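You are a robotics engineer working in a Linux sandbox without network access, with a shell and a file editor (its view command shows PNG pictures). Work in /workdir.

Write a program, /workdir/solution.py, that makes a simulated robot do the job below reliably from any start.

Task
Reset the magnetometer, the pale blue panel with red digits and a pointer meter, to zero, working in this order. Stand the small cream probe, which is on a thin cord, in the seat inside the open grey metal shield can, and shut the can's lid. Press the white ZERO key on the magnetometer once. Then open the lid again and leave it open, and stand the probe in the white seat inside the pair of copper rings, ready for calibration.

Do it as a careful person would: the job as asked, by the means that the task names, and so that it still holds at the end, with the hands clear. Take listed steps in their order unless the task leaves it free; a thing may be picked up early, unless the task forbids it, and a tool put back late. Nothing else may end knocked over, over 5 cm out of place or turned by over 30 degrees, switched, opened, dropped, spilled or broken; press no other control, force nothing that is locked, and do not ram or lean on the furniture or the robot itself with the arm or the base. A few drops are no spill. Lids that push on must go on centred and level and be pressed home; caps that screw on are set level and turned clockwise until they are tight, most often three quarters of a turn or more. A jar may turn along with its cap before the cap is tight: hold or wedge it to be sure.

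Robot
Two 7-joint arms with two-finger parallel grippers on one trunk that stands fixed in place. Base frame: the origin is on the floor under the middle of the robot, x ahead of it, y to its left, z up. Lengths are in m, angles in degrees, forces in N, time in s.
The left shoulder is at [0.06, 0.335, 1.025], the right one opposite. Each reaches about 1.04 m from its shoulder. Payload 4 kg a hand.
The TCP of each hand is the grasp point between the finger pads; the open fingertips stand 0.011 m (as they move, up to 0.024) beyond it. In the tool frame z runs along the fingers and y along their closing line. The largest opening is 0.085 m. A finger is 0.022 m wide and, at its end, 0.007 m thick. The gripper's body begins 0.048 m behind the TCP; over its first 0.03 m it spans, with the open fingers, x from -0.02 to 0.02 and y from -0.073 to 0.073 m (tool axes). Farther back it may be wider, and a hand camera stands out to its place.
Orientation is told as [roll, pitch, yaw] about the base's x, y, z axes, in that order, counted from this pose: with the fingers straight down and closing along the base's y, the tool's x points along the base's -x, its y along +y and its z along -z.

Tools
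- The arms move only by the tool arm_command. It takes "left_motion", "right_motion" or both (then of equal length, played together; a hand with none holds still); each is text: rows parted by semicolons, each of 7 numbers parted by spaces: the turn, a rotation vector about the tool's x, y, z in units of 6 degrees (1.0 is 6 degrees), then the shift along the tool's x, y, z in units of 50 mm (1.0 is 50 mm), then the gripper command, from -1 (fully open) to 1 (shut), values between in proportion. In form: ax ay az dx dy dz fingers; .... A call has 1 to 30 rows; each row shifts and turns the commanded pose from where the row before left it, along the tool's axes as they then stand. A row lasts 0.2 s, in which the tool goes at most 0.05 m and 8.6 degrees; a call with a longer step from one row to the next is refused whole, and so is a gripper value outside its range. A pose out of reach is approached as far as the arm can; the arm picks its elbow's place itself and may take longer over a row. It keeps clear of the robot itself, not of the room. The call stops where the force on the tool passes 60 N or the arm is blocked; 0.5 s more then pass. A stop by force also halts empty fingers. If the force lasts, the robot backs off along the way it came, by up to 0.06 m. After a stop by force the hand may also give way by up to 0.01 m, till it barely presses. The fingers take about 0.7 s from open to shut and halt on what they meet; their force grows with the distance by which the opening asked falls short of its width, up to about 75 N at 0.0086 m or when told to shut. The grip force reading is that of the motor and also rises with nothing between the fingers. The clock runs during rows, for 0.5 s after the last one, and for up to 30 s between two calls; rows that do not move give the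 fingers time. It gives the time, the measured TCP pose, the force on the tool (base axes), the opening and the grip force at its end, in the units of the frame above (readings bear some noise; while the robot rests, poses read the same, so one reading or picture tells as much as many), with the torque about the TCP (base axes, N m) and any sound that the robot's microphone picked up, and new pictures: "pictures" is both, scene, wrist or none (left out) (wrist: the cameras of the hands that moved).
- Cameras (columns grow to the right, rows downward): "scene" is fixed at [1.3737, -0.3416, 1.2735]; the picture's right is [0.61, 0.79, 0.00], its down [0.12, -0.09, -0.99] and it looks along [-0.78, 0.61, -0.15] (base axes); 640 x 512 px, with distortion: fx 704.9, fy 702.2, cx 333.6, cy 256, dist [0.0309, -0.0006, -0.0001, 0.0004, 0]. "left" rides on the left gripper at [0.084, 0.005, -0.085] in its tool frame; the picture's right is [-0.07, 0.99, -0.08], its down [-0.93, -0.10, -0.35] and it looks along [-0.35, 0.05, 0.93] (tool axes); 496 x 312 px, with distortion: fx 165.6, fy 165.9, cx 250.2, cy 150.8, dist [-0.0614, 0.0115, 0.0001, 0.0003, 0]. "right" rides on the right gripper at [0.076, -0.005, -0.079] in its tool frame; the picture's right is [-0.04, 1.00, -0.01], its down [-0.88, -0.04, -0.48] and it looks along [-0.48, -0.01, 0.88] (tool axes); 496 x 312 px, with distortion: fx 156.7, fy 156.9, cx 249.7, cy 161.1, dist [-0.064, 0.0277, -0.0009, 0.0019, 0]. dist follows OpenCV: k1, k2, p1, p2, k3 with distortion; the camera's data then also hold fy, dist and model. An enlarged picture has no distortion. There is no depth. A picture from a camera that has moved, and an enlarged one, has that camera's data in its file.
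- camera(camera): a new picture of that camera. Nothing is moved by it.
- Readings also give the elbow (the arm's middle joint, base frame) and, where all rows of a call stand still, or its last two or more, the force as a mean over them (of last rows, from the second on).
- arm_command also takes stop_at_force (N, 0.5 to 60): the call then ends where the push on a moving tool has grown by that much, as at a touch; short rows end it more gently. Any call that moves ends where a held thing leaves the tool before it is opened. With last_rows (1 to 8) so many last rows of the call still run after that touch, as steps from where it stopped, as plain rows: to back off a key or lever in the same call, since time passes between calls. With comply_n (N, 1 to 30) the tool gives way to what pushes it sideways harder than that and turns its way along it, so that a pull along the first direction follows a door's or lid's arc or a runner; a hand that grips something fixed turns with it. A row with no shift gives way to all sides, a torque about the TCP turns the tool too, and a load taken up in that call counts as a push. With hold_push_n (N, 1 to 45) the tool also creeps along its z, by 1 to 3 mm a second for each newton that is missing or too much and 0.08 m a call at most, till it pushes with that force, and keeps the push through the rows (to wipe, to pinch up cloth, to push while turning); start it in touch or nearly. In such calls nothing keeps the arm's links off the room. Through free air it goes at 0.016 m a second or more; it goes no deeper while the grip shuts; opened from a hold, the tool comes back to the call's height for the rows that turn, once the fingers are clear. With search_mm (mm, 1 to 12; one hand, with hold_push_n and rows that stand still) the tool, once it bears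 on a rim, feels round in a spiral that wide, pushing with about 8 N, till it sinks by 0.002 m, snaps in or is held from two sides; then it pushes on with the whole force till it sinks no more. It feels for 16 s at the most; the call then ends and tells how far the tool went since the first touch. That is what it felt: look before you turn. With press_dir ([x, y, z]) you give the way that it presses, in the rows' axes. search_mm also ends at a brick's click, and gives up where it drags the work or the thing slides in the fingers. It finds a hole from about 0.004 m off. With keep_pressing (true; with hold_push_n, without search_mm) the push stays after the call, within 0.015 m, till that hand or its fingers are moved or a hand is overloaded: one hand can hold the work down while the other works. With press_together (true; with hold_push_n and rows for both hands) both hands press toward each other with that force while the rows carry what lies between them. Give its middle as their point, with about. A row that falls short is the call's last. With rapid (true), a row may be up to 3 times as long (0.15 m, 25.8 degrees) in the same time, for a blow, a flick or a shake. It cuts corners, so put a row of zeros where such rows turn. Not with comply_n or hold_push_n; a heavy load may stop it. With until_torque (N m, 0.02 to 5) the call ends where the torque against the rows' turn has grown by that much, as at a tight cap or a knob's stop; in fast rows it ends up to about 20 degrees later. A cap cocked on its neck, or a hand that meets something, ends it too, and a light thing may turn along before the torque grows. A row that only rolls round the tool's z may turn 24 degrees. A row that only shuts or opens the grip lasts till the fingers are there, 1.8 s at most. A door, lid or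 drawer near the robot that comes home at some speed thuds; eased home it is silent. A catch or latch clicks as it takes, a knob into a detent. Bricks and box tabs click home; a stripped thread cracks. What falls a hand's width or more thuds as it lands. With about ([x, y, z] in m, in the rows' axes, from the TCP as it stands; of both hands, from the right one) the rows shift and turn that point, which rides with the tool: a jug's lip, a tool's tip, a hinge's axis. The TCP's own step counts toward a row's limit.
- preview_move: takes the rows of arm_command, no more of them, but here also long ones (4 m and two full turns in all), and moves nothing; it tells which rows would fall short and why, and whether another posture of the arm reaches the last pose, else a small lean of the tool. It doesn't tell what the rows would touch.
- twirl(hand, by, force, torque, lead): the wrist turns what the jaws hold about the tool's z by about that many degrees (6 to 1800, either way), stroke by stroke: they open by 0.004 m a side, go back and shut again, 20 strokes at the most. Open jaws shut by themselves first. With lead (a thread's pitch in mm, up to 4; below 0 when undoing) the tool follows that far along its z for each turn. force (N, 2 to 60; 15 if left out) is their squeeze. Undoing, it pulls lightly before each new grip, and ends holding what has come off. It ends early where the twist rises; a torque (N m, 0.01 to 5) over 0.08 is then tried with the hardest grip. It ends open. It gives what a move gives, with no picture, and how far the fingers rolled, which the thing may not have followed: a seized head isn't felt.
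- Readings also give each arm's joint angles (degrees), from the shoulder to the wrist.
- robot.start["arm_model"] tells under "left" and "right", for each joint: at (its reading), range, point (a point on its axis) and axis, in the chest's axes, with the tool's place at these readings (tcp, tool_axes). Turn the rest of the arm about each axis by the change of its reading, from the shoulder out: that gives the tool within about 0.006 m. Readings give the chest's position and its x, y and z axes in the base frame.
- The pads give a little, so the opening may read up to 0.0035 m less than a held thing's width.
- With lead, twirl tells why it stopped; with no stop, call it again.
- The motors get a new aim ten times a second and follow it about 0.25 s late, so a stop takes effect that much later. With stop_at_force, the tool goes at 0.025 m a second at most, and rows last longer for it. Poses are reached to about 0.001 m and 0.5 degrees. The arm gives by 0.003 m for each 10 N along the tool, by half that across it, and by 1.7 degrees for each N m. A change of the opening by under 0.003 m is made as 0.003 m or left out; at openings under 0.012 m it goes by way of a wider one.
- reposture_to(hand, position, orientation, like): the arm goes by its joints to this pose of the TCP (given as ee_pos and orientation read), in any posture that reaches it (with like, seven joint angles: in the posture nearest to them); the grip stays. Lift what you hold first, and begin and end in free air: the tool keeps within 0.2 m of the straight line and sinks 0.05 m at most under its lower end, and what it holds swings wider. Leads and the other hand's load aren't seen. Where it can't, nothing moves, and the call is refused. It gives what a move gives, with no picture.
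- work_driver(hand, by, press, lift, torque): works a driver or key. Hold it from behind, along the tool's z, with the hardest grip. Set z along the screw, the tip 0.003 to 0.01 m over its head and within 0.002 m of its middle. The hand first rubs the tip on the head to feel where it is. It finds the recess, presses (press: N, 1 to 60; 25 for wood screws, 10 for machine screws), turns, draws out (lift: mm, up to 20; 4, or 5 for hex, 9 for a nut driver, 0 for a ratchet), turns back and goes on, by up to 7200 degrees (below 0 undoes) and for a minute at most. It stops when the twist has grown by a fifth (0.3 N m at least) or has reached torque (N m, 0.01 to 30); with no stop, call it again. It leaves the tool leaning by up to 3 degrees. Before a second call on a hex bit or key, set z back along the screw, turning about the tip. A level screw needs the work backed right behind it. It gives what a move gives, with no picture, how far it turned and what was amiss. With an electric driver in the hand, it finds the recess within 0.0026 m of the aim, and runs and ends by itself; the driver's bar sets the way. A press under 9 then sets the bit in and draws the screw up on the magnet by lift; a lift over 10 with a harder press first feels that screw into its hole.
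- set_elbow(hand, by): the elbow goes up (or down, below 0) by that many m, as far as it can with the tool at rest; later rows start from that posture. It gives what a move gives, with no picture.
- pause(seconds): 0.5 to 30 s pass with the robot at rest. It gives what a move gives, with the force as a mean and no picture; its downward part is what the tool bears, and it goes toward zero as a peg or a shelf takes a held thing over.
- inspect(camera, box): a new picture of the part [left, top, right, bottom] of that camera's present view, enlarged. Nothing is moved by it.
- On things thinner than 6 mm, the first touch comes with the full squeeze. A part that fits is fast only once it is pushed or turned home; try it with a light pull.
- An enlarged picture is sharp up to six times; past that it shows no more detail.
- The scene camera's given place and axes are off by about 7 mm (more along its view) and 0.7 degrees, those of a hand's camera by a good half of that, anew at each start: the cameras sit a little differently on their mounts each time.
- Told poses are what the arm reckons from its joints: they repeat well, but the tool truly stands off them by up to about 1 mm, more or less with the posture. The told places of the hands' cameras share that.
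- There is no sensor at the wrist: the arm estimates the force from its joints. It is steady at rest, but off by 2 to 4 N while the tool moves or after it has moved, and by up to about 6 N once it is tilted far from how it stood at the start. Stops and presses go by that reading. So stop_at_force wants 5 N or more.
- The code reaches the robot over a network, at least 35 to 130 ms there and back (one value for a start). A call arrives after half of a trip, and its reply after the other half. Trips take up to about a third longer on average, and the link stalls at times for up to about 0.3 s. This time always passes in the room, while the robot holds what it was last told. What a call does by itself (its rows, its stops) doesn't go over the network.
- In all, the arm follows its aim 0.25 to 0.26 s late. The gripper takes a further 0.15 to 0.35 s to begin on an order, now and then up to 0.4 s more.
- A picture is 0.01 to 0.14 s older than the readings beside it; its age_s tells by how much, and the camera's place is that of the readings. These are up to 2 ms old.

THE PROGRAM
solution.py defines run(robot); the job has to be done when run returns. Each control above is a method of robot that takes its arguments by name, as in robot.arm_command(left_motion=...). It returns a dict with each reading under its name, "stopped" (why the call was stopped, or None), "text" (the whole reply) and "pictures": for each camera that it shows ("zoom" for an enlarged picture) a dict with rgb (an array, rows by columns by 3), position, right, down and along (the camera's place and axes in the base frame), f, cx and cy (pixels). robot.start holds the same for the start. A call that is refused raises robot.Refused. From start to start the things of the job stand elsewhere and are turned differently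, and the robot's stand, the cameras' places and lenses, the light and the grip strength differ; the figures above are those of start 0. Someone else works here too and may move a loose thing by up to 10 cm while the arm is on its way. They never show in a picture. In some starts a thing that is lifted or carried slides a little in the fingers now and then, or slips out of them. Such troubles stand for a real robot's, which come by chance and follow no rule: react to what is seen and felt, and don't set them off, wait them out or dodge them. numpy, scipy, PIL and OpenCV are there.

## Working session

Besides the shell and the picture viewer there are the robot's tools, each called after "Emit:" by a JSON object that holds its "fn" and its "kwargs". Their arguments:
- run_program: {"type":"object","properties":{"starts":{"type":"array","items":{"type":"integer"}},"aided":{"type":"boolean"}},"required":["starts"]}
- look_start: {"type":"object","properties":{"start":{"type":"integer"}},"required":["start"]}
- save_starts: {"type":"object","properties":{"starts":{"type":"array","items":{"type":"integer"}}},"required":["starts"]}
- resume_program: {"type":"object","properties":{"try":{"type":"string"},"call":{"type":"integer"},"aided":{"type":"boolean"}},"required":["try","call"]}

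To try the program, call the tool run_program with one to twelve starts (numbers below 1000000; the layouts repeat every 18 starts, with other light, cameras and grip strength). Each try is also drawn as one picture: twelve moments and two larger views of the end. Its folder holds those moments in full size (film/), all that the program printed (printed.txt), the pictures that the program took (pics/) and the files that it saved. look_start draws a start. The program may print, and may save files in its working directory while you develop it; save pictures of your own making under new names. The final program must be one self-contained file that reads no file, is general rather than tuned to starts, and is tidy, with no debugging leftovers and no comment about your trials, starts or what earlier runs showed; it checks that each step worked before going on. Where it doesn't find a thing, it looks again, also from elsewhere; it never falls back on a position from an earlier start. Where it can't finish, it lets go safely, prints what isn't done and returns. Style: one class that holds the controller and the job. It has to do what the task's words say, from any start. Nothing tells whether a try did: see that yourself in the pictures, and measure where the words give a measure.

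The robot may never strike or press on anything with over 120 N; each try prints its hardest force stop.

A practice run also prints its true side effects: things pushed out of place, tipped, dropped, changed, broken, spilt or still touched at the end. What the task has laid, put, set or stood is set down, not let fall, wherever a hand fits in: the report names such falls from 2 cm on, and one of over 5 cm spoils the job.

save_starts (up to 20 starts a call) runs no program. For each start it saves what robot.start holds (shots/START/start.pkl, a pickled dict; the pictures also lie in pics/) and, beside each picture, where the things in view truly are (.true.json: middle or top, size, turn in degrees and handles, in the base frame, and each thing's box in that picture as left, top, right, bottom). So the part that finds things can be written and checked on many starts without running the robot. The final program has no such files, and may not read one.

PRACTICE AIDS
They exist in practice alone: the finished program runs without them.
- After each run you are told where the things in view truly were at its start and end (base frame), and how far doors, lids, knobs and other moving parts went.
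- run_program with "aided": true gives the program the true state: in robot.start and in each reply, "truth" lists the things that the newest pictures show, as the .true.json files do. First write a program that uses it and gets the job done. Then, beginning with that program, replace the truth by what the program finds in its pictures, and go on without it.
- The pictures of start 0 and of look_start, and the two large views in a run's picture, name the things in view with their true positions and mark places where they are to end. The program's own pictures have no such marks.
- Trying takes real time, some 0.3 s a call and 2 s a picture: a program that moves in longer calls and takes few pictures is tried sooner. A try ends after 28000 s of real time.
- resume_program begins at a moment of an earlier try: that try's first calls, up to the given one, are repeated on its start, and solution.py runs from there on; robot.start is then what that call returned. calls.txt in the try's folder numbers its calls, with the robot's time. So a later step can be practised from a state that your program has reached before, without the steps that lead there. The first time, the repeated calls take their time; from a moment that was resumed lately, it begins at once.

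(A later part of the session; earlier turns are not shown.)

View /workdir/dev/hands0.png

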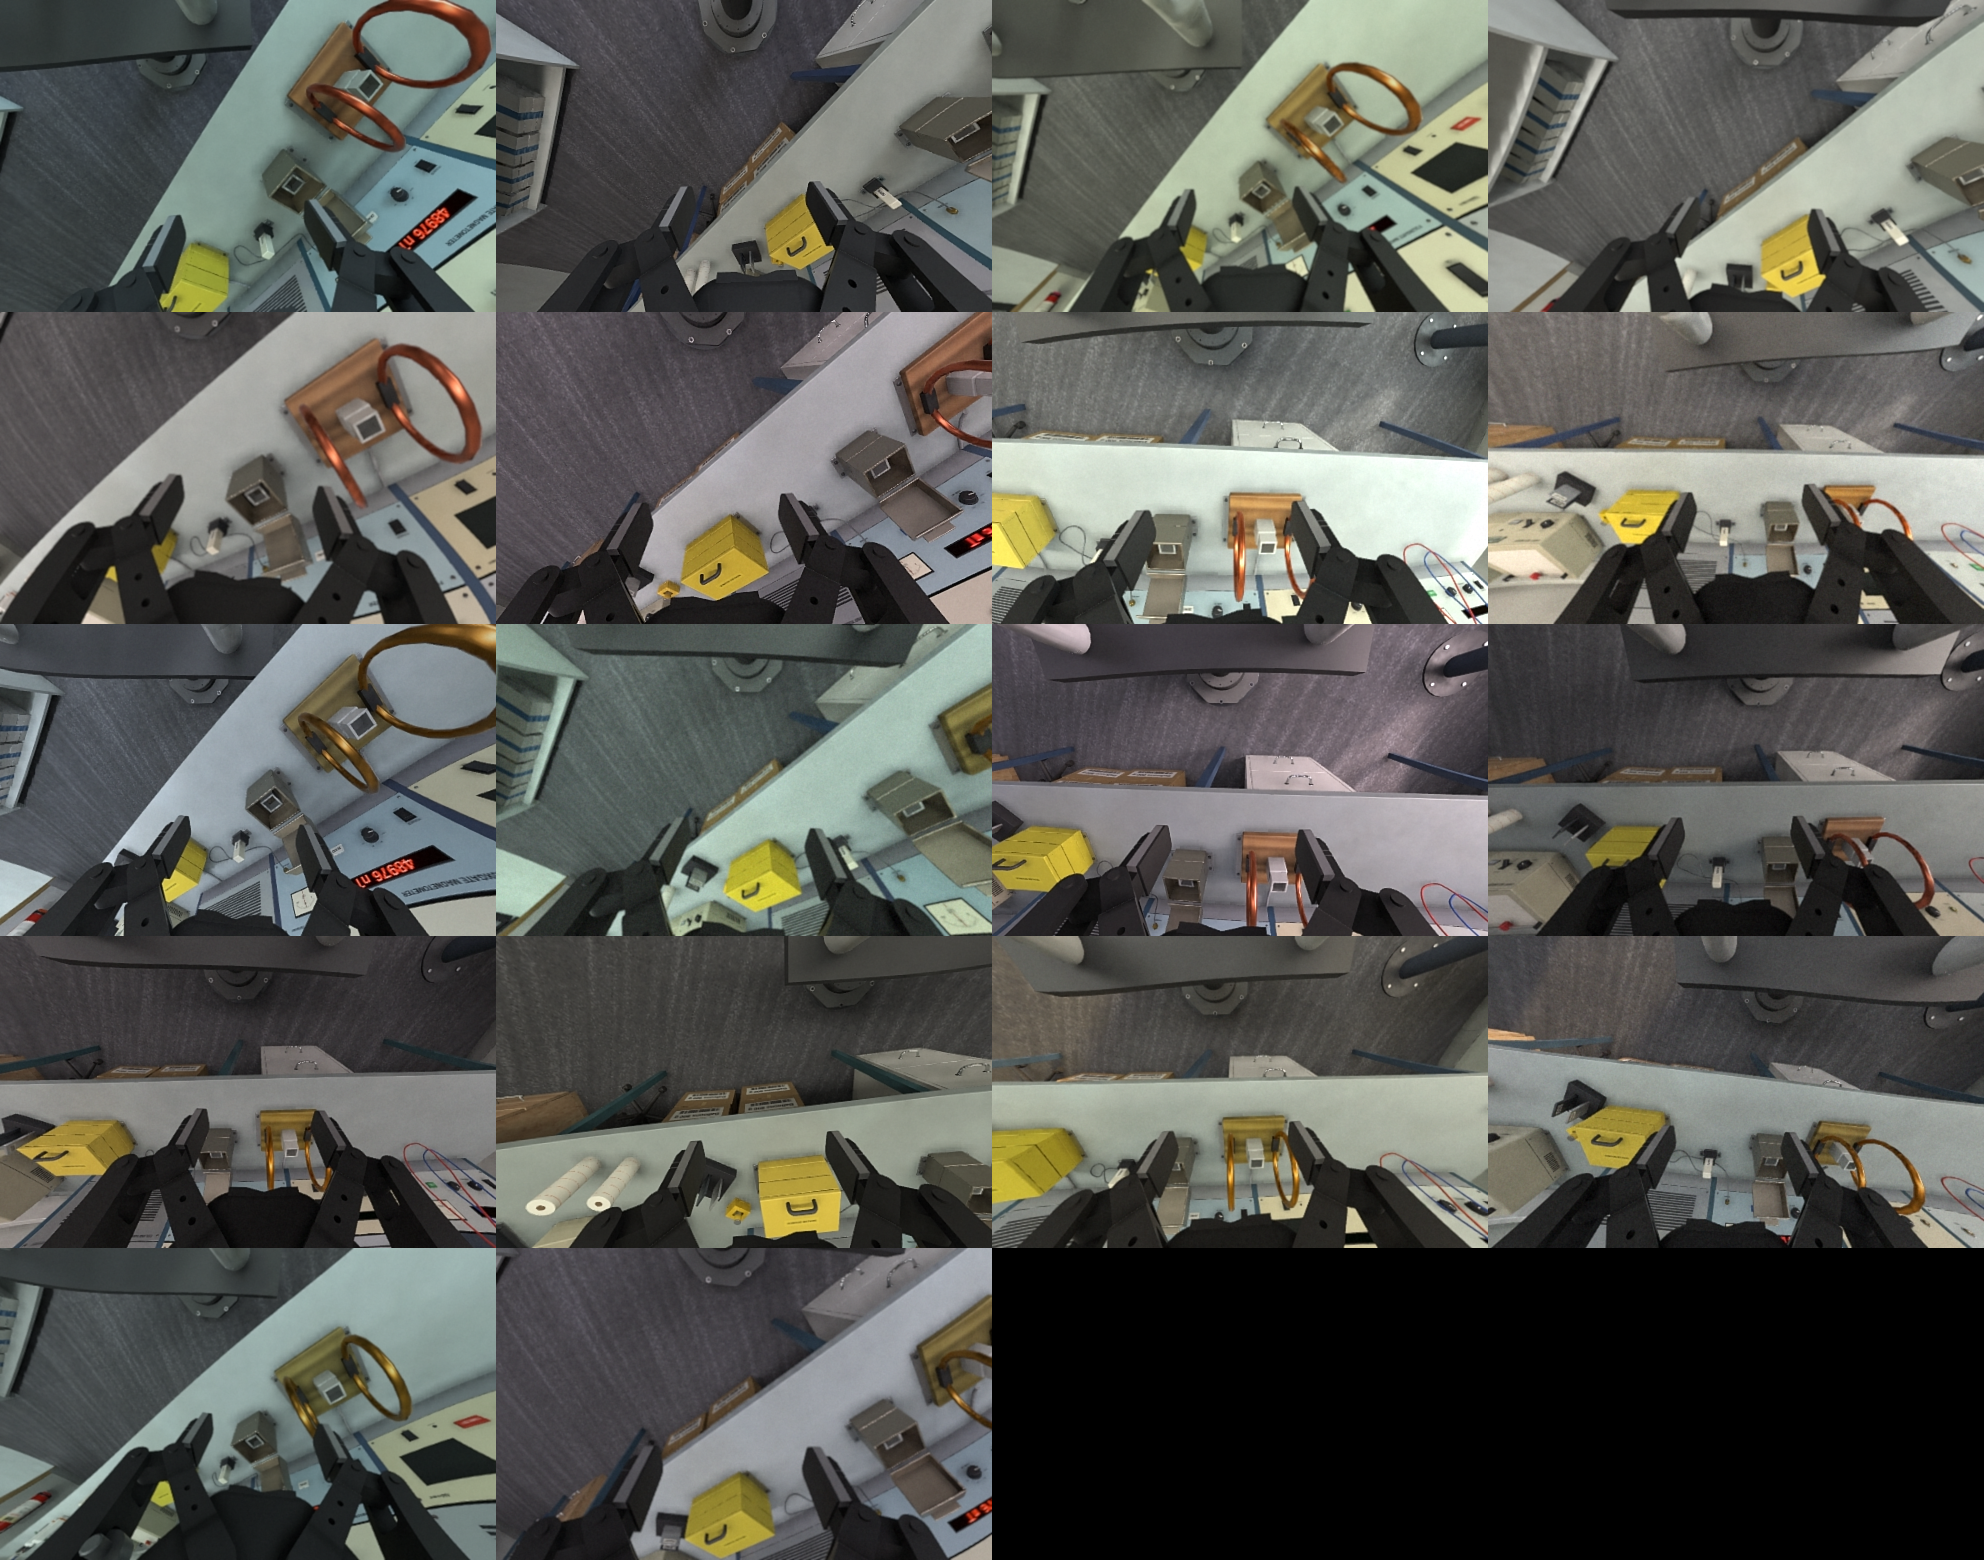

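```bash
cd /workdir; cat > dev/lib0.py <<'E'
import numpy as np, pickle, time
from scipy.spatial.transform import Rotation as Rot
np.set_printoptions(precision=4,suppress=True,linewidth=200)
R0=np.diag([-1.,1,-1])
def rz(d): return Rot.from_euler('z',d,degrees=True).as_matrix()
def rx(d): return Rot.from_euler('x',d,degrees=True).as_matrix()
def ry(d): return Rot.from_euler('y',d,degrees=True).as_matrix()
class X:
    def __init__(s,robot):
        s.r=robot; s.st=robot.start; s.g={'left':-1,'right':-1}; s.shots=[]; s.T={}
        s.note(robot.start)
        lid=s.T['shield can lid']; s.yaw=s.T['calibration coil seat']['yaw']
        s.B=rz(s.yaw); s.o=np.array(lid['pivot'])-s.B@[0,0.052,0.062]
    def note(s,r):
        tr=r.get('truth')
        if tr:
            for t in (tr['things'] if isinstance(tr,dict) else tr): s.T[t['name']]=t
        if 'left_ee_pos' in r: s.st=r
        return r
    def W(s,p): return s.o+s.B@np.array(p,float)
    def L(s,p): return s.B.T@(np.array(p,float)-s.o)
    def ori(s,tilt=0,turn=0,roll=0): return s.B@rz(turn)@rx(tilt)@rz(90)@R0@rz(roll)
    def pose(s,h):
        return np.array(s.st[h+'_ee_pos']), Rot.from_euler('xyz',s.st[h+'_orientation'],degrees=True).as_matrix()@R0
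    def rows(s,h,way,step=0.04,turn=7.5):
        p,R=s.pose(h); out=[]
        for q,Q in way:
            w=Rot.from_matrix(R.T@Q).as_rotvec(); d=q-p
            n=int(max(1,np.ceil(max(np.linalg.norm(d)/step,np.degrees(np.linalg.norm(w))/turn))))
            for i in range(n):
                out.append([*np.degrees(w/n)/6,*(R.T@d/n/0.05),s.g[h]]); R=R@Rot.from_rotvec(w/n).as_matrix()
            p=q
        return out
    def send(s,h,rows,**k):
        for i in range(0,len(rows),30):
            r=s.note(s.r.arm_command(**{h+'_motion':';'.join(' '.join('%.5f'%v for v in x) for x in rows[i:i+30])},**k))
            if r['stopped']: print('STOPPED',r['stopped']); break
        return r
    def go(s,h,p,R,step=0.04,**k):
        q=s.W(p); r=s.send(h,s.rows(h,[(q,R)],step),**k); a,A=s.pose(h)
        print(h,'go',np.array(p),'err mm',(s.L(a)-p)*1000,'deg %.2f'%np.degrees(Rot.from_matrix(A.T@R).magnitude()),'F',s.B.T@r[h+'_force'],'q',r[h+'_joint angles'],'t',r['clock'])
        return r
    def grip(s,h,w):
        s.g[h]=float(np.clip(1-2*w/0.085,-1,1)); r=s.send(h,[[0]*6+[s.g[h]]]*2); print('grip',w,r[h+'_width'],r[h+'_grip_force']); return r
    def keep(s,name,cam,r,key):
        p=dict(r['pictures'][key]); p['name']=name; p['cam']=cam; p['o']=s.o; p['yaw']=s.yaw
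        p['tool']={h:s.pose(h) for h in('left','right')}; p['width']={h:s.st[h+'_width'] for h in('left','right')}; p['truth']=dict(s.T)
        s.shots.append(p); pickle.dump(s.shots,open('shots.pkl','wb')); return p
    def pic(s,cam,name=''): return s.keep(name,cam,s.note(s.r.camera(camera=cam)),cam)
    def zoom(s,cam,pic,c,rad,name=''):
        d=c-pic['position']; z=d@pic['along']; x=d@pic['right']/z; y=d@pic['down']/z; r2=x*x+y*y; k=1+pic['dist'][0]*r2+pic['dist'][1]*r2*r2
        u=pic['cx']+pic['f']*x*k; v=pic['cy']+pic['f']*y*k; a=pic['f']*rad/z; H,Wd=pic['rgb'].shape[:2]
        box=[int(max(0,u-a)),int(max(0,v-a)),int(min(Wd,u+a)),int(min(H,v+a))]
        try: r=s.note(s.r.inspect(camera=cam,box=box))
        except s.r.Refused as e: print('refused',e); return
        p=s.keep(name,cam,r,'zoom'); print(name,box,p['rgb'].shape,p['f'],p['cx'],p['cy']); return p
E
cat dev/lib0.py > solution.py; cat >> solution.py <<'E'
def run(robot):
    x=X(robot); h='left'
    p=x.pic('scene','scene')
    for n,c,r in [('can',[0,.04,.05],.13),('coil',[-.26,-.03,.04],.13),('probe',[.21,.08,0],.07),('key',[-.02,.215,.08],.1)]:
        z=x.zoom('scene',p,x.W(c),r,'s_'+n)
    print({k:v for k,v in z.items() if k not in('rgb','truth')})
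    r=x.go(h,[0,-0.08,0.24],x.ori(25)); print(r['text'])
    p=x.pic(h,'a')
    for n,c,r in [('can',[0,.04,.05],.13),('coil',[-.26,-.03,.04],.13),('probe',[.21,.08,0],.07)]:
        z=x.zoom(h,p,x.W(c),r,'a_'+n)
    print({k:v for k,v in z.items() if k not in('rgb','truth')})
    for w in (0.085,0.04,0.028,0):
        x.grip(h,w)
        for roll in (0,90):
            x.go(h,[0,-0.08,0.2],x.ori(0,0,roll))
            p=x.pic('scene','g'); x.zoom('scene',p,x.W([0,-.08,.28]),.13,'g_%d_%d'%(w*1000,roll))
    x.grip(h,0.085)
    x.go(h,[-0.26,-0.06,0.2],x.ori(25)); p=x.pic(h,'b'); x.zoom(h,p,x.W([-.26,-.03,.04]),.13,'b_coil')
    x.go(h,[-0.12,-0.02,0.22],x.ori(55)); p=x.pic(h,'c'); x.zoom(h,p,x.W([-.045,.215,.07]),.15,'c_key')
    x.go(h,[0.21,-0.02,0.22],x.ori(35));
    x.go(h,[0.21,0.04,0.12],x.ori(35)); p=x.pic(h,'d'); x.zoom(h,p,x.W([.21,.08,.0]),.08,'d_probe')
E
python3 - <<'E'
import pickle,numpy as np
np.set_printoptions(precision=3,suppress=True,linewidth=200)
for s in range(18):
    d=pickle.load(open(f'/workdir/shots/{s}/start.pkl','rb'))
    o=[]
    for h in('left','right'):
        p=d['pictures'][h]; o+= [(p['position']-d[h+'_ee_pos'])*[-1,1,-1], p['along']*[-1,1,-1], p['f']]
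    print(s,*o)
E
```

```text
0 [ 0.083  0.005 -0.085] [-0.353  0.055  0.934] 165.6 [ 0.075 -0.005 -0.079] [-0.477 -0.006  0.879] 156.7
1 [ 0.081 -0.004 -0.083] [-0.421  0.019  0.907] 142.5 [ 0.084 -0.001 -0.082] [-0.361 -0.048  0.931] 166.4
2 [ 0.083  0.004 -0.085] [-0.501 -0.035  0.865] 195.1 [ 0.074  0.003 -0.08 ] [-0.479  0.047  0.877] 183.1
3 [ 0.077  0.005 -0.079] [-0.418  0.042  0.907] 195.1 [ 0.076  0.003 -0.079] [-0.478 -0.034  0.878] 150.1
4 [ 0.084 -0.    -0.081] [-0.415 -0.052  0.908] 150.1 [ 0.081 -0.002 -0.078] [-0.461 -0.044  0.887] 160.7
5 [ 0.076  0.002 -0.078] [-0.373 -0.045  0.927] 179.0 [ 0.078  0.003 -0.082] [-0.407 -0.021  0.913] 157.2
6 [ 0.076 -0.004 -0.081] [-0.493  0.041  0.869] 150.3 [ 0.084 -0.004 -0.085] [-0.359  0.013  0.933] 181.3
7 [ 0.08   0.003 -0.079] [-0.407  0.01   0.913] 154.6 [ 0.079 -0.    -0.078] [-0.4    0.011  0.917] 145.0
8 [ 0.075 -0.007 -0.084] [-0.494 -0.026  0.869] 151.8 [ 0.083  0.001 -0.082] [-0.456  0.049  0.888] 197.5
9 [ 0.077 -0.003 -0.079] [-0.446  0.006  0.895] 162.3 [ 0.08   0.003 -0.083] [-0.426  0.043  0.904] 204.4
10 [ 0.081  0.005 -0.079] [-0.445 -0.042  0.894] 142.3 [ 0.077  0.002 -0.078] [-0.41   0.018  0.912] 164.4
11 [ 0.079  0.001 -0.084] [-0.5    0.022  0.866] 183.8 [ 0.084 -0.001 -0.082] [-0.439  0.059  0.896] 165.6
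12 [ 0.082  0.005 -0.084] [-0.435 -0.003  0.9  ] 157.8 [ 0.077 -0.003 -0.084] [-0.409 -0.01   0.912] 158.6
13 [ 0.075  0.002 -0.082] [-0.354 -0.068  0.933] 212.3 [ 0.079  0.004 -0.082] [-0.374  0.042  0.926] 180.5
14 [ 0.081 -0.006 -0.084] [-0.391 -0.009  0.92 ] 134.8 [ 0.085 -0.002 -0.084] [-0.471 -0.005  0.882] 153.7
15 [ 0.076 -0.    -0.082] [-0.409 -0.053  0.911] 179.2 [ 0.084 -0.004 -0.08 ] [-0.415 -0.053  0.908] 163.9
16 [ 0.075 -0.004 -0.083] [-0.423 -0.041  0.905] 165.5 [ 0.078 -0.001 -0.082] [-0.441  0.019  0.897] 150.7
17 [ 0.076  0.002 -0.079] [-0.492 -0.003  0.871] 161.8 [ 0.083 -0.007 -0.078] [-0.369 -0.015  0.929] 195.9
```

Emit:
{"fn": "run_program", "kwargs": {"starts": [1], "aided": true}}

```text
start 1: the program ran to its end; ended at 46 s after 49 calls; force stops 0; side effects: none; picture: runs/002_start1/film.png
truly, at the start (base frame, m): fluxgate probe middle [0.729, 0.433, 0.897], turned -42.0 degrees; shield can seat top [0.52, 0.515, 0.894], turned -42.0 degrees; shield can lid middle [0.581, 0.594, 0.999], turned to 106.0 degrees (shut 0.0, open 115.0); magnetometer zero key middle [0.632, 0.706, 0.964], slid to -0.0 (shut 0.0, open 0.002); calibration coil seat top [0.307, 0.667, 0.919], turned -42.0 degrees; radiation counter volts dial middle [0.582, 0.74, 1.185], turned to -75.0 degrees (shut -75.0, open 75.0); radiation counter power switch middle [0.504, 0.818, 1.175], turned to -7.0 degrees (shut -7.0, open 7.0); radiation counter count key middle [0.676, 0.666, 1.175], slid to -0.0 (shut 0.0, open 0.002)
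truly, at the end (base frame, m): fluxgate probe middle [0.729, 0.433, 0.897], turned -42.0 degrees; shield can seat top [0.52, 0.515, 0.894], turned -42.0 degrees; shield can lid middle [0.581, 0.594, 0.999], turned to 106.0 degrees (shut 0.0, open 115.0); magnetometer zero key middle [0.632, 0.706, 0.964], slid to -0.0 (shut 0.0, open 0.002); calibration coil seat top [0.307, 0.667, 0.919], turned -42.0 degrees; radiation counter count key middle [0.676, 0.666, 1.175], slid to -0.0 (shut 0.0, open 0.002); probe cord middle [0.809, 0.443, 0.868]; magnetometer scale key middle [0.676, 0.666, 0.964], slid to -0.0 (shut 0.0, open 0.002); lead castle lid middle [0.861, 0.177, 0.955], turned to -0.0 degrees (shut 0.0, open 105.0); radiation counter volts dial middle [0.582, 0.74, 1.185], turned to -75.0 degrees (shut -75.0, open 75.0); magnetometer coil dial middle [0.56, 0.76, 0.974], turned to -75.0 degrees (shut -75.0, open 75.0)
truly, parts that move: shield can lid turns from 0 (shut) to 115 (open) degrees: 106 at the start, 106 to 106 on the way, 106 at the end; magnetometer zero key slides from 0 (shut) to 2 (open) mm: -0 at the start, -0 to -0 on the way, -0 at the end; radiation counter volts dial turns from -75 (shut) to 75 (open) degrees: -75 at the start, -75 to -75 on the way, -75 at the end; radiation counter power switch turns from -7 (shut) to 7 (open) degrees: -7 at the start, -7 to -7 on the way, -7 at the end; radiation counter count key slides from 0 (shut) to 2 (open) mm: -0 at the start, -0 to -0 on the way, -0 at the end; magnetometer scale key slides from 0 (shut) to 2 (open) mm: -0 at the start, -0 to -0 on the way, -0 at the end; magnetometer coil dial turns from -75 (shut) to 75 (open) degrees: -75 at the start, -75 to -75 on the way, -75 at the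 end; magnetometer power switch turns from -7 (shut) to 7 (open) degrees: 7 at the start, 7 to 7 on the way, 7 at the end
8.0, -49.4, 110.1, -161.8] t 8.3
g_85_0 [285, 68, 472, 254] (512, 640, 3) 1691.0 136.3 499.3
left go [ 0.   -0.08  0.2 ] err mm [ 0.2006 -0.6334 -1.    ] deg 0.37 F [ 0.0074  0.1412 -1.4   ] q [-152.9, -34.3, -94.6, 78.6, -34.6, 96.7, -85.0] t 11.6
g_85_90 [285, 68, 472, 254] (512, 640, 3) 1691.0 136.3 499.3
grip 0.04 0.0404 0.1
left go [ 0.   -0.08  0.2 ] err mm [0.2524 0.3552 0.9   ] deg 0.50 F [-0.498  -0.0447 -1.6   ] q [-154.7, -48.7, -73.1, 77.7, -49.8, 110.6, -161.5] t 16.6
g_40_0 [285, 68, 472, 254] (512, 640, 3) 1691.0 136.3 499.3
left go [ 0.   -0.08  0.2 ] err mm [-0.0153  0.6525  0.    ] deg 0.37 F [-0.1193  1.7764 -2.4   ] q [-154.4, -32.9, -98.0, 77.8, -32.9, 96.3, -87.0] t 19.8
g_40_90 [285, 68, 472, 254] (512, 640, 3) 1691.0 136.3 499.3
grip 0.028 0.0284 0.2
left go [ 0.   -0.08  0.2 ] err mm [ 0.3193  0.2809 -0.3   ] deg 0.24 F [-0.7953 -0.3124 -2.3   ] q [-154.0, -47.2, -75.0, 78.3, -48.6, 108.6, -162.5] t 24.2
g_28_0 [285, 68, 472, 254] (512, 640, 3) 1691.0 136.3 499.3
left go [ 0.   -0.08  0.2 ] err mm [-0.253   0.1693  0.2   ] deg 0.49 F [-1.8511  1.1591 -1.6   ] q [-153.9, -33.5, -96.3, 78.1, -34.0, 96.7, -85.7] t 27.3
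g_28_90 [285, 68, 472, 254] (512, 640, 3) 1691.0 136.3 499.3
grip 0 0.0 16.6
left go [ 0.   -0.08  0.2 ] err mm [-0.6767  0.1915 -0.1   ] deg 0.44 F [ 0.1335  1.1967 -1.    ] q [-154.0, -47.6, -74.4, 78.4, -48.7, 108.9, -162.3] t 32.1
g_0_0 [285, 68, 472, 254] (512, 640, 3) 1691.0 136.3 499.3
left go [ 0.   -0.08  0.2 ] err mm [0.8247 0.4668 0.    ] deg 0.41 F [-0.4012 -0.8995 -0.6   ] q [-154.1, -33.4, -97.1, 77.8, -33.5, 96.6, -86.3] t 35.3
g_0_90 [285, 68, 472, 254] (512, 640, 3) 1691.0 136.3 499.3
grip 0.085 0.0848 0.1
left go [-0.26 -0.06  0.2 ] err mm [-1.0272 -0.7119  0.2   ] deg 0.15 F [ 0.8104 -0.7505 -1.3   ] q [-156.7, -30.1, -59.6, 108.2, -46.4, 73.8, -123.0] t 40.7
b_coil [166, 37, 323, 194] (312, 496, 3) 268.3 251.4 234.5
left go [-0.12 -0.02  0.22] err mm [ 0.7767  0.7138 -0.3   ] deg 0.48 F [ 0.3494 -0.0891  0.2   ] q [-132.0, -51.9, -47.6, 127.6, -81.0, 58.2, -119.7] t 42.1
c_key [156, 69, 274, 187] (312, 496, 3) 360.7 331.4 226.0
left go [ 0.21 -0.02  0.22] err mm [-38.4163  -1.9938   0.1   ] deg 2.36 F [-0.5871 -0.3941 -1.    ] q [-146.7, -78.9, -34.3, 79.9, -89.9, 109.2, -175.4] t 45.2
left go [0.21 0.04 0.12] err mm [-35.9266 -60.4249  94.4   ] deg 2.32 F [-0.0222 -0.4237 -0.7   ] q [-147.7, -80.1, -33.2, 80.2, -91.8, 110.4, -175.3] t 46.0
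d_probe [189, 67, 266, 144] (312, 496, 3) 554.5 324.0 351.0
```

```bash
cd /workdir; ls runs/002_start1 runs/002_start1/pics | head -80 | tr '\n' ' '; head -c 4500 runs/002_start1/printed.txt; cat > dev/mont.py <<'E'
import pickle,sys,numpy as np
from PIL import Image
def mont(ims,cols,out,scale=1):
    ims=[Image.fromarray(i) if isinstance(i,np.ndarray) else i for i in ims]
    ims=[i.resize((int(i.width*scale),int(i.height*scale)),Image.LANCZOS) for i in ims]
    w=max(i.width for i in ims);h=max(i.height for i in ims)
    M=Image.new('RGB',(w*cols,h*((len(ims)+cols-1)//cols)))
    for k,i in enumerate(ims): M.paste(i,(w*(k%cols),h*(k//cols)))
    M.save(out)
if __name__=='__main__':
    S=pickle.load(open(sys.argv[1]+'/shots.pkl','rb')); D={s['name']:s for s in S}
    mont([D[n]['rgb'] for n in sys.argv[4:]],int(sys.argv[2]),'dev/m.png',float(sys.argv[3]))
E
python3 dev/mont.py runs/002_start1 2 1 s_can s_coil s_probe s_key
```

```text
runs/002_start1: calls.txt film film.png pics printed.txt shots.pkl solution.py  runs/002_start1/pics: 000_left.json 000_left.png 000_right.json 000_right.png 000_scene.json 000_scene.png 001_scene.json 001_scene.png 002_zoom.json 002_zoom.png 003_zoom.json 003_zoom.png 004_zoom.json 004_zoom.png 005_zoom.json 005_zoom.png 008_left.json 008_left.png 009_zoom.json 009_zoom.png 010_zoom.json 010_zoom.png 011_zoom.json 011_zoom.png 014_scene.json 014_scene.png 015_zoom.json 015_zoom.png 017_scene.json 017_scene.png 018_zoom.json 018_zoom.png 021_scene.json 021_scene.png 022_zoom.json 022_zoom.png 024_scene.json 024_scene.png 025_zoom.json 025_zoom.png 028_scene.json 028_scene.png 029_zoom.json 029_zoom.png 031_scene.json 031_scene.png 032_zoom.json 032_zoom.png 035_scene.json 035_scene.png 036_zoom.json 036_zoom.png 038_scene.json 038_scene.png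 039_zoom.json 039_zoom.png 043_left.json 043_left.png 044_zoom.json 044_zoom.png 046_left.json 046_left.png 047_zoom.json 047_zoom.png 051_left.json 051_left.png 052_zoom.json 052_zoom.png s_can [367, 227, 540, 399] (512, 640, 3) 1823.3 -101.0 67.2
s_coil [321, 193, 456, 328] (512, 640, 3) 2316.4 29.8 214.3
s_probe [463, 368, 579, 484] (512, 640, 3) 2725.2 -605.1 -522.7
s_key [505, 225, 636, 357] (512, 640, 3) 2385.4 -630.6 94.9
{'position': array([ 1.0401, -0.1659,  1.328 ]), 'right': array([0.6549, 0.7557, 0.    ]), 'down': array([ 0.2411, -0.2089, -0.9478]), 'along': array([-0.7162,  0.6207, -0.319 ]), 'f': 2385.4, 'cx': -630.6, 'cy': 94.9, 'age_s': 0.059, 'name': 's_key', 'cam': 'scene', 'o': array([0.5192, 0.5144, 0.894 ]), 'yaw': -42.0, 'tool': {'left': (array([0.312 , 0.4449, 1.1844]), array([[-1.    ,  0.    ,  0.0017],
       [ 0.    ,  1.    ,  0.    ],
       [-0.0017,  0.    , -1.    ]])), 'right': (array([0.4591, 0.0206, 1.1842]), array([[-1.    ,  0.0017,  0.    ],
       [ 0.0017,  1.    ,  0.    ],
       [ 0.    ,  0.    , -1.    ]]))}, 'width': {'left': 0.0852, 'right': 0.0852}}
left go [ 0.   -0.08  0.24] err mm [-0.1044  0.3031  0.1   ] deg 0.23 F [ 0.4761 -1.7243 -2.1   ] q [-134.1, -51.2, -53.2, 93.7, -53.7, 92.0, -158.4] t 5.8
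clock: 5.8
left_ee_pos: [0.4658, 0.4552, 1.1341]
left_orientation: [-0.1, -25.2, 48.1]
left_force: [-0.8, -1.6, -2.1]
left_wrist_torque: [0.25, 0.09, 0.06]
left_width: 0.0852
left_grip_force: 0.1
left_joint angles: [-134.1, -51.2, -53.2, 93.7, -53.7, 92.0, -158.4]
left_elbow: [0.285, 0.087, 1.2839]
right_ee_pos: [0.4591, 0.0206, 1.1843]
right_orientation: [0.0, 0.0, -0.1]
right_force: [-0.3, -0.5, 0.7]
right_wrist_torque: [-0.01, -0.03, 0.06]
right_width: 0.0852
right_grip_force: 0.0
right_joint angles: [39.7, 35.4, -4.6, 31.1, 2.9, 113.5, 137.6]
right_elbow: [0.251, -0.1791, 1.3682]
left joints allow a turn about the tool's z of: [360.0, -30.0]
chest position: [0.0001, 0.0, 1.0247]
chest axes: [[1.0, 0.0, 0.0], [0.0, 1.0, 0.0], [0.0, 0.0, 1.0]]
a_can [188, 83, 302, 198] (312, 496, 3) 376.8 251.5 193.4
a_coil [304, 45, 436, 177] (312, 496, 3) 300.4 -37.5 258.6
a_probe [142, 113, 194, 166] (312, 496, 3) 807.6 704.0 242.2
{'position': array([0.3969, 0.3708, 1.1743]), 'right': array([-0.7437,  0.6679,  0.0276]), 'down': array([0.4451, 0.4639, 0.7659]), 'along': array([ 0.4988,  0.5819, -0.6423]), 'f': 807.6, 'cx': 704.0, 'cy': 242.2, 'age_s': 0.039, 'name': 'a_probe', 'cam': 'left', 'o': array([0.5192, 0.5144, 0.894 ]), 'yaw': -42.0, 'tool': {'left': (array([0.4658, 0.4552, 1.1341]), array([[-0.6043, -0.7438,  0.2856],
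       [-0.6735,  0.6684,  0.3157],
       [-0.4258, -0.0016, -0.9048]])), 'right': (array([0.4591, 0.0206, 1.1843]), array([[-1.    ,  0.0017,  0.    ],
       [ 0.0017,  1.    ,  0.    ],
       [ 0.    ,  0.    , -1.    ]]))}, 'width': {'left': 0.0852, 'right': 0.0852}}
grip 0.085 0.0852 0.1
left go [ 0.   -0.08  0.2 ] err mm [-0.2009 -0.1875  0.2   ] deg 0.22 F [-0.5279  0.7357 -1.6   ] q [-154.7, -48.1, -74.0, 78.0, -49.4, 110.1, -161.8] t 8.3
g_85_0 [285, 68, 472, 254] (512, 640, 3) 1691.0 136.3 499.3
left go [ 0.   -0.08  0.2 ] err mm [ 0.2006 -0.6334 -1.    ] deg 0.37 F [ 0.0074  0.1412 -1.4   ] q [-152.9, -34.3, -94.6, 78.6, -34.6, 96.7, -85.0] t 11.6
g_85_90 [285, 68, 472, 254] (512, 640, 3) 1691.0 136.3 499.3
grip 0.04 0.0404 0.1
left go [ 0.   -0.08  0.2 ] err mm [0.2524 0.3552 0.9   ] deg 0.50 F [-0.498  -0.0447 -1.6   ] q [-154.7, -48.7, -73.1, 77.7, -49.8, 110.6, -161.5] t 16.6
g_40_0 [285, 68, 472, 254] (512, 640, 3) 1691.0 136.3 499.3
left go [ 0.   -0.08  0.2 ] err mm [-0.0153  0.6525  0.    ] deg 0.37 F [-0.1193  1.7764 -2.4   ] q [-154.4, -32.9, -98.0, 77.8, -32.9, 96.3, -87.0] t 19.8
g_40_90 [285, 68, 472, 254] (512, 640, 3) 1691.0 136.3 499.3
grip 0.028 0.0284 0.2
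left go [ 0.   -0.08  0.2 ] err mm [ 0.3193  0.2809 -0.3   ] deg 0.24 F [-0.7953 -0.3124 -2.3   ] q [-154.0, -47.2, -75.0, 78.3, -48.6, 108.6, -162.5] t 24.2
g_28_0 [285, 68, 472, 254] (512, 640, 3) 1691.0 136.3 499.3
left go [ 0.   -0.08  0.2 ] err mm [-0.253   0.1693  0.2   ] deg 0.49 F [-1.8511  1.1591 -1.6   ] q [-153.9, -33.5, -96.3, 78.1, -34.0, 96.7, -85.7] t 27.3
g_28_90 [285, 68, 472, 254] (512, 640, 3) 1691.0 136.3 499.3
grip 0 0.0 16.6
left go [ 0.   -0.08  0.2 ] err mm [-0.6767  0.1915 -0.1   ] deg 0.44 F [ 0.1335  1.1967 -1.    ] q [-154.0, -47.6, -74.4, 78.4, -48.7, 108.9, -162.3] t 32.1
g_0_0 [285, 68, 472, 254] (512, 640, 3) 1691.0 136.3 499.3
left go [ 0.   -0.08  0.2 ] err mm [0.8247 0.4668 0.    ] deg 0.41 F [-0.4012 -0.8995 -0.6   ] q [-154.1, -33.4, -97.1, 77.8, -33.5, 96.6, -86.3] t 35.3
g_0_90 [285, 68, 472, 254] (512, 640, 3) 1691.0 136.3 4
```

View /workdir/dev/m.png

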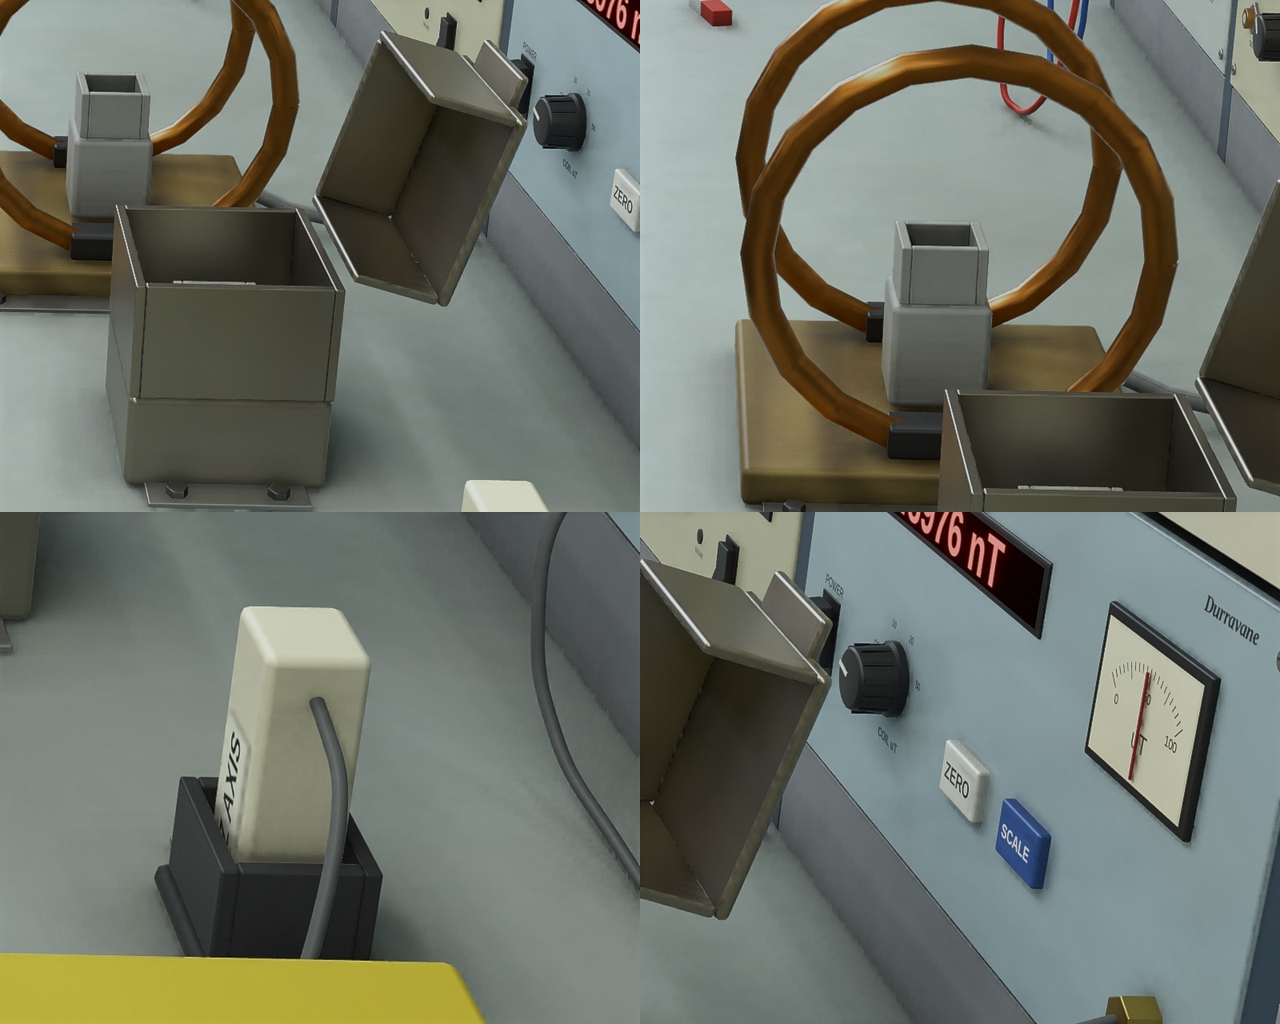

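```bash
cd /workdir; python3 dev/mont.py runs/002_start1 3 1 a a_can a_probe b b_coil c_key; cp dev/m.png dev/m2.png; python3 dev/mont.py runs/002_start1 2 1 g_85_0 g_40_90 g_28_0 g_0_90
```

```text
(no output)
```

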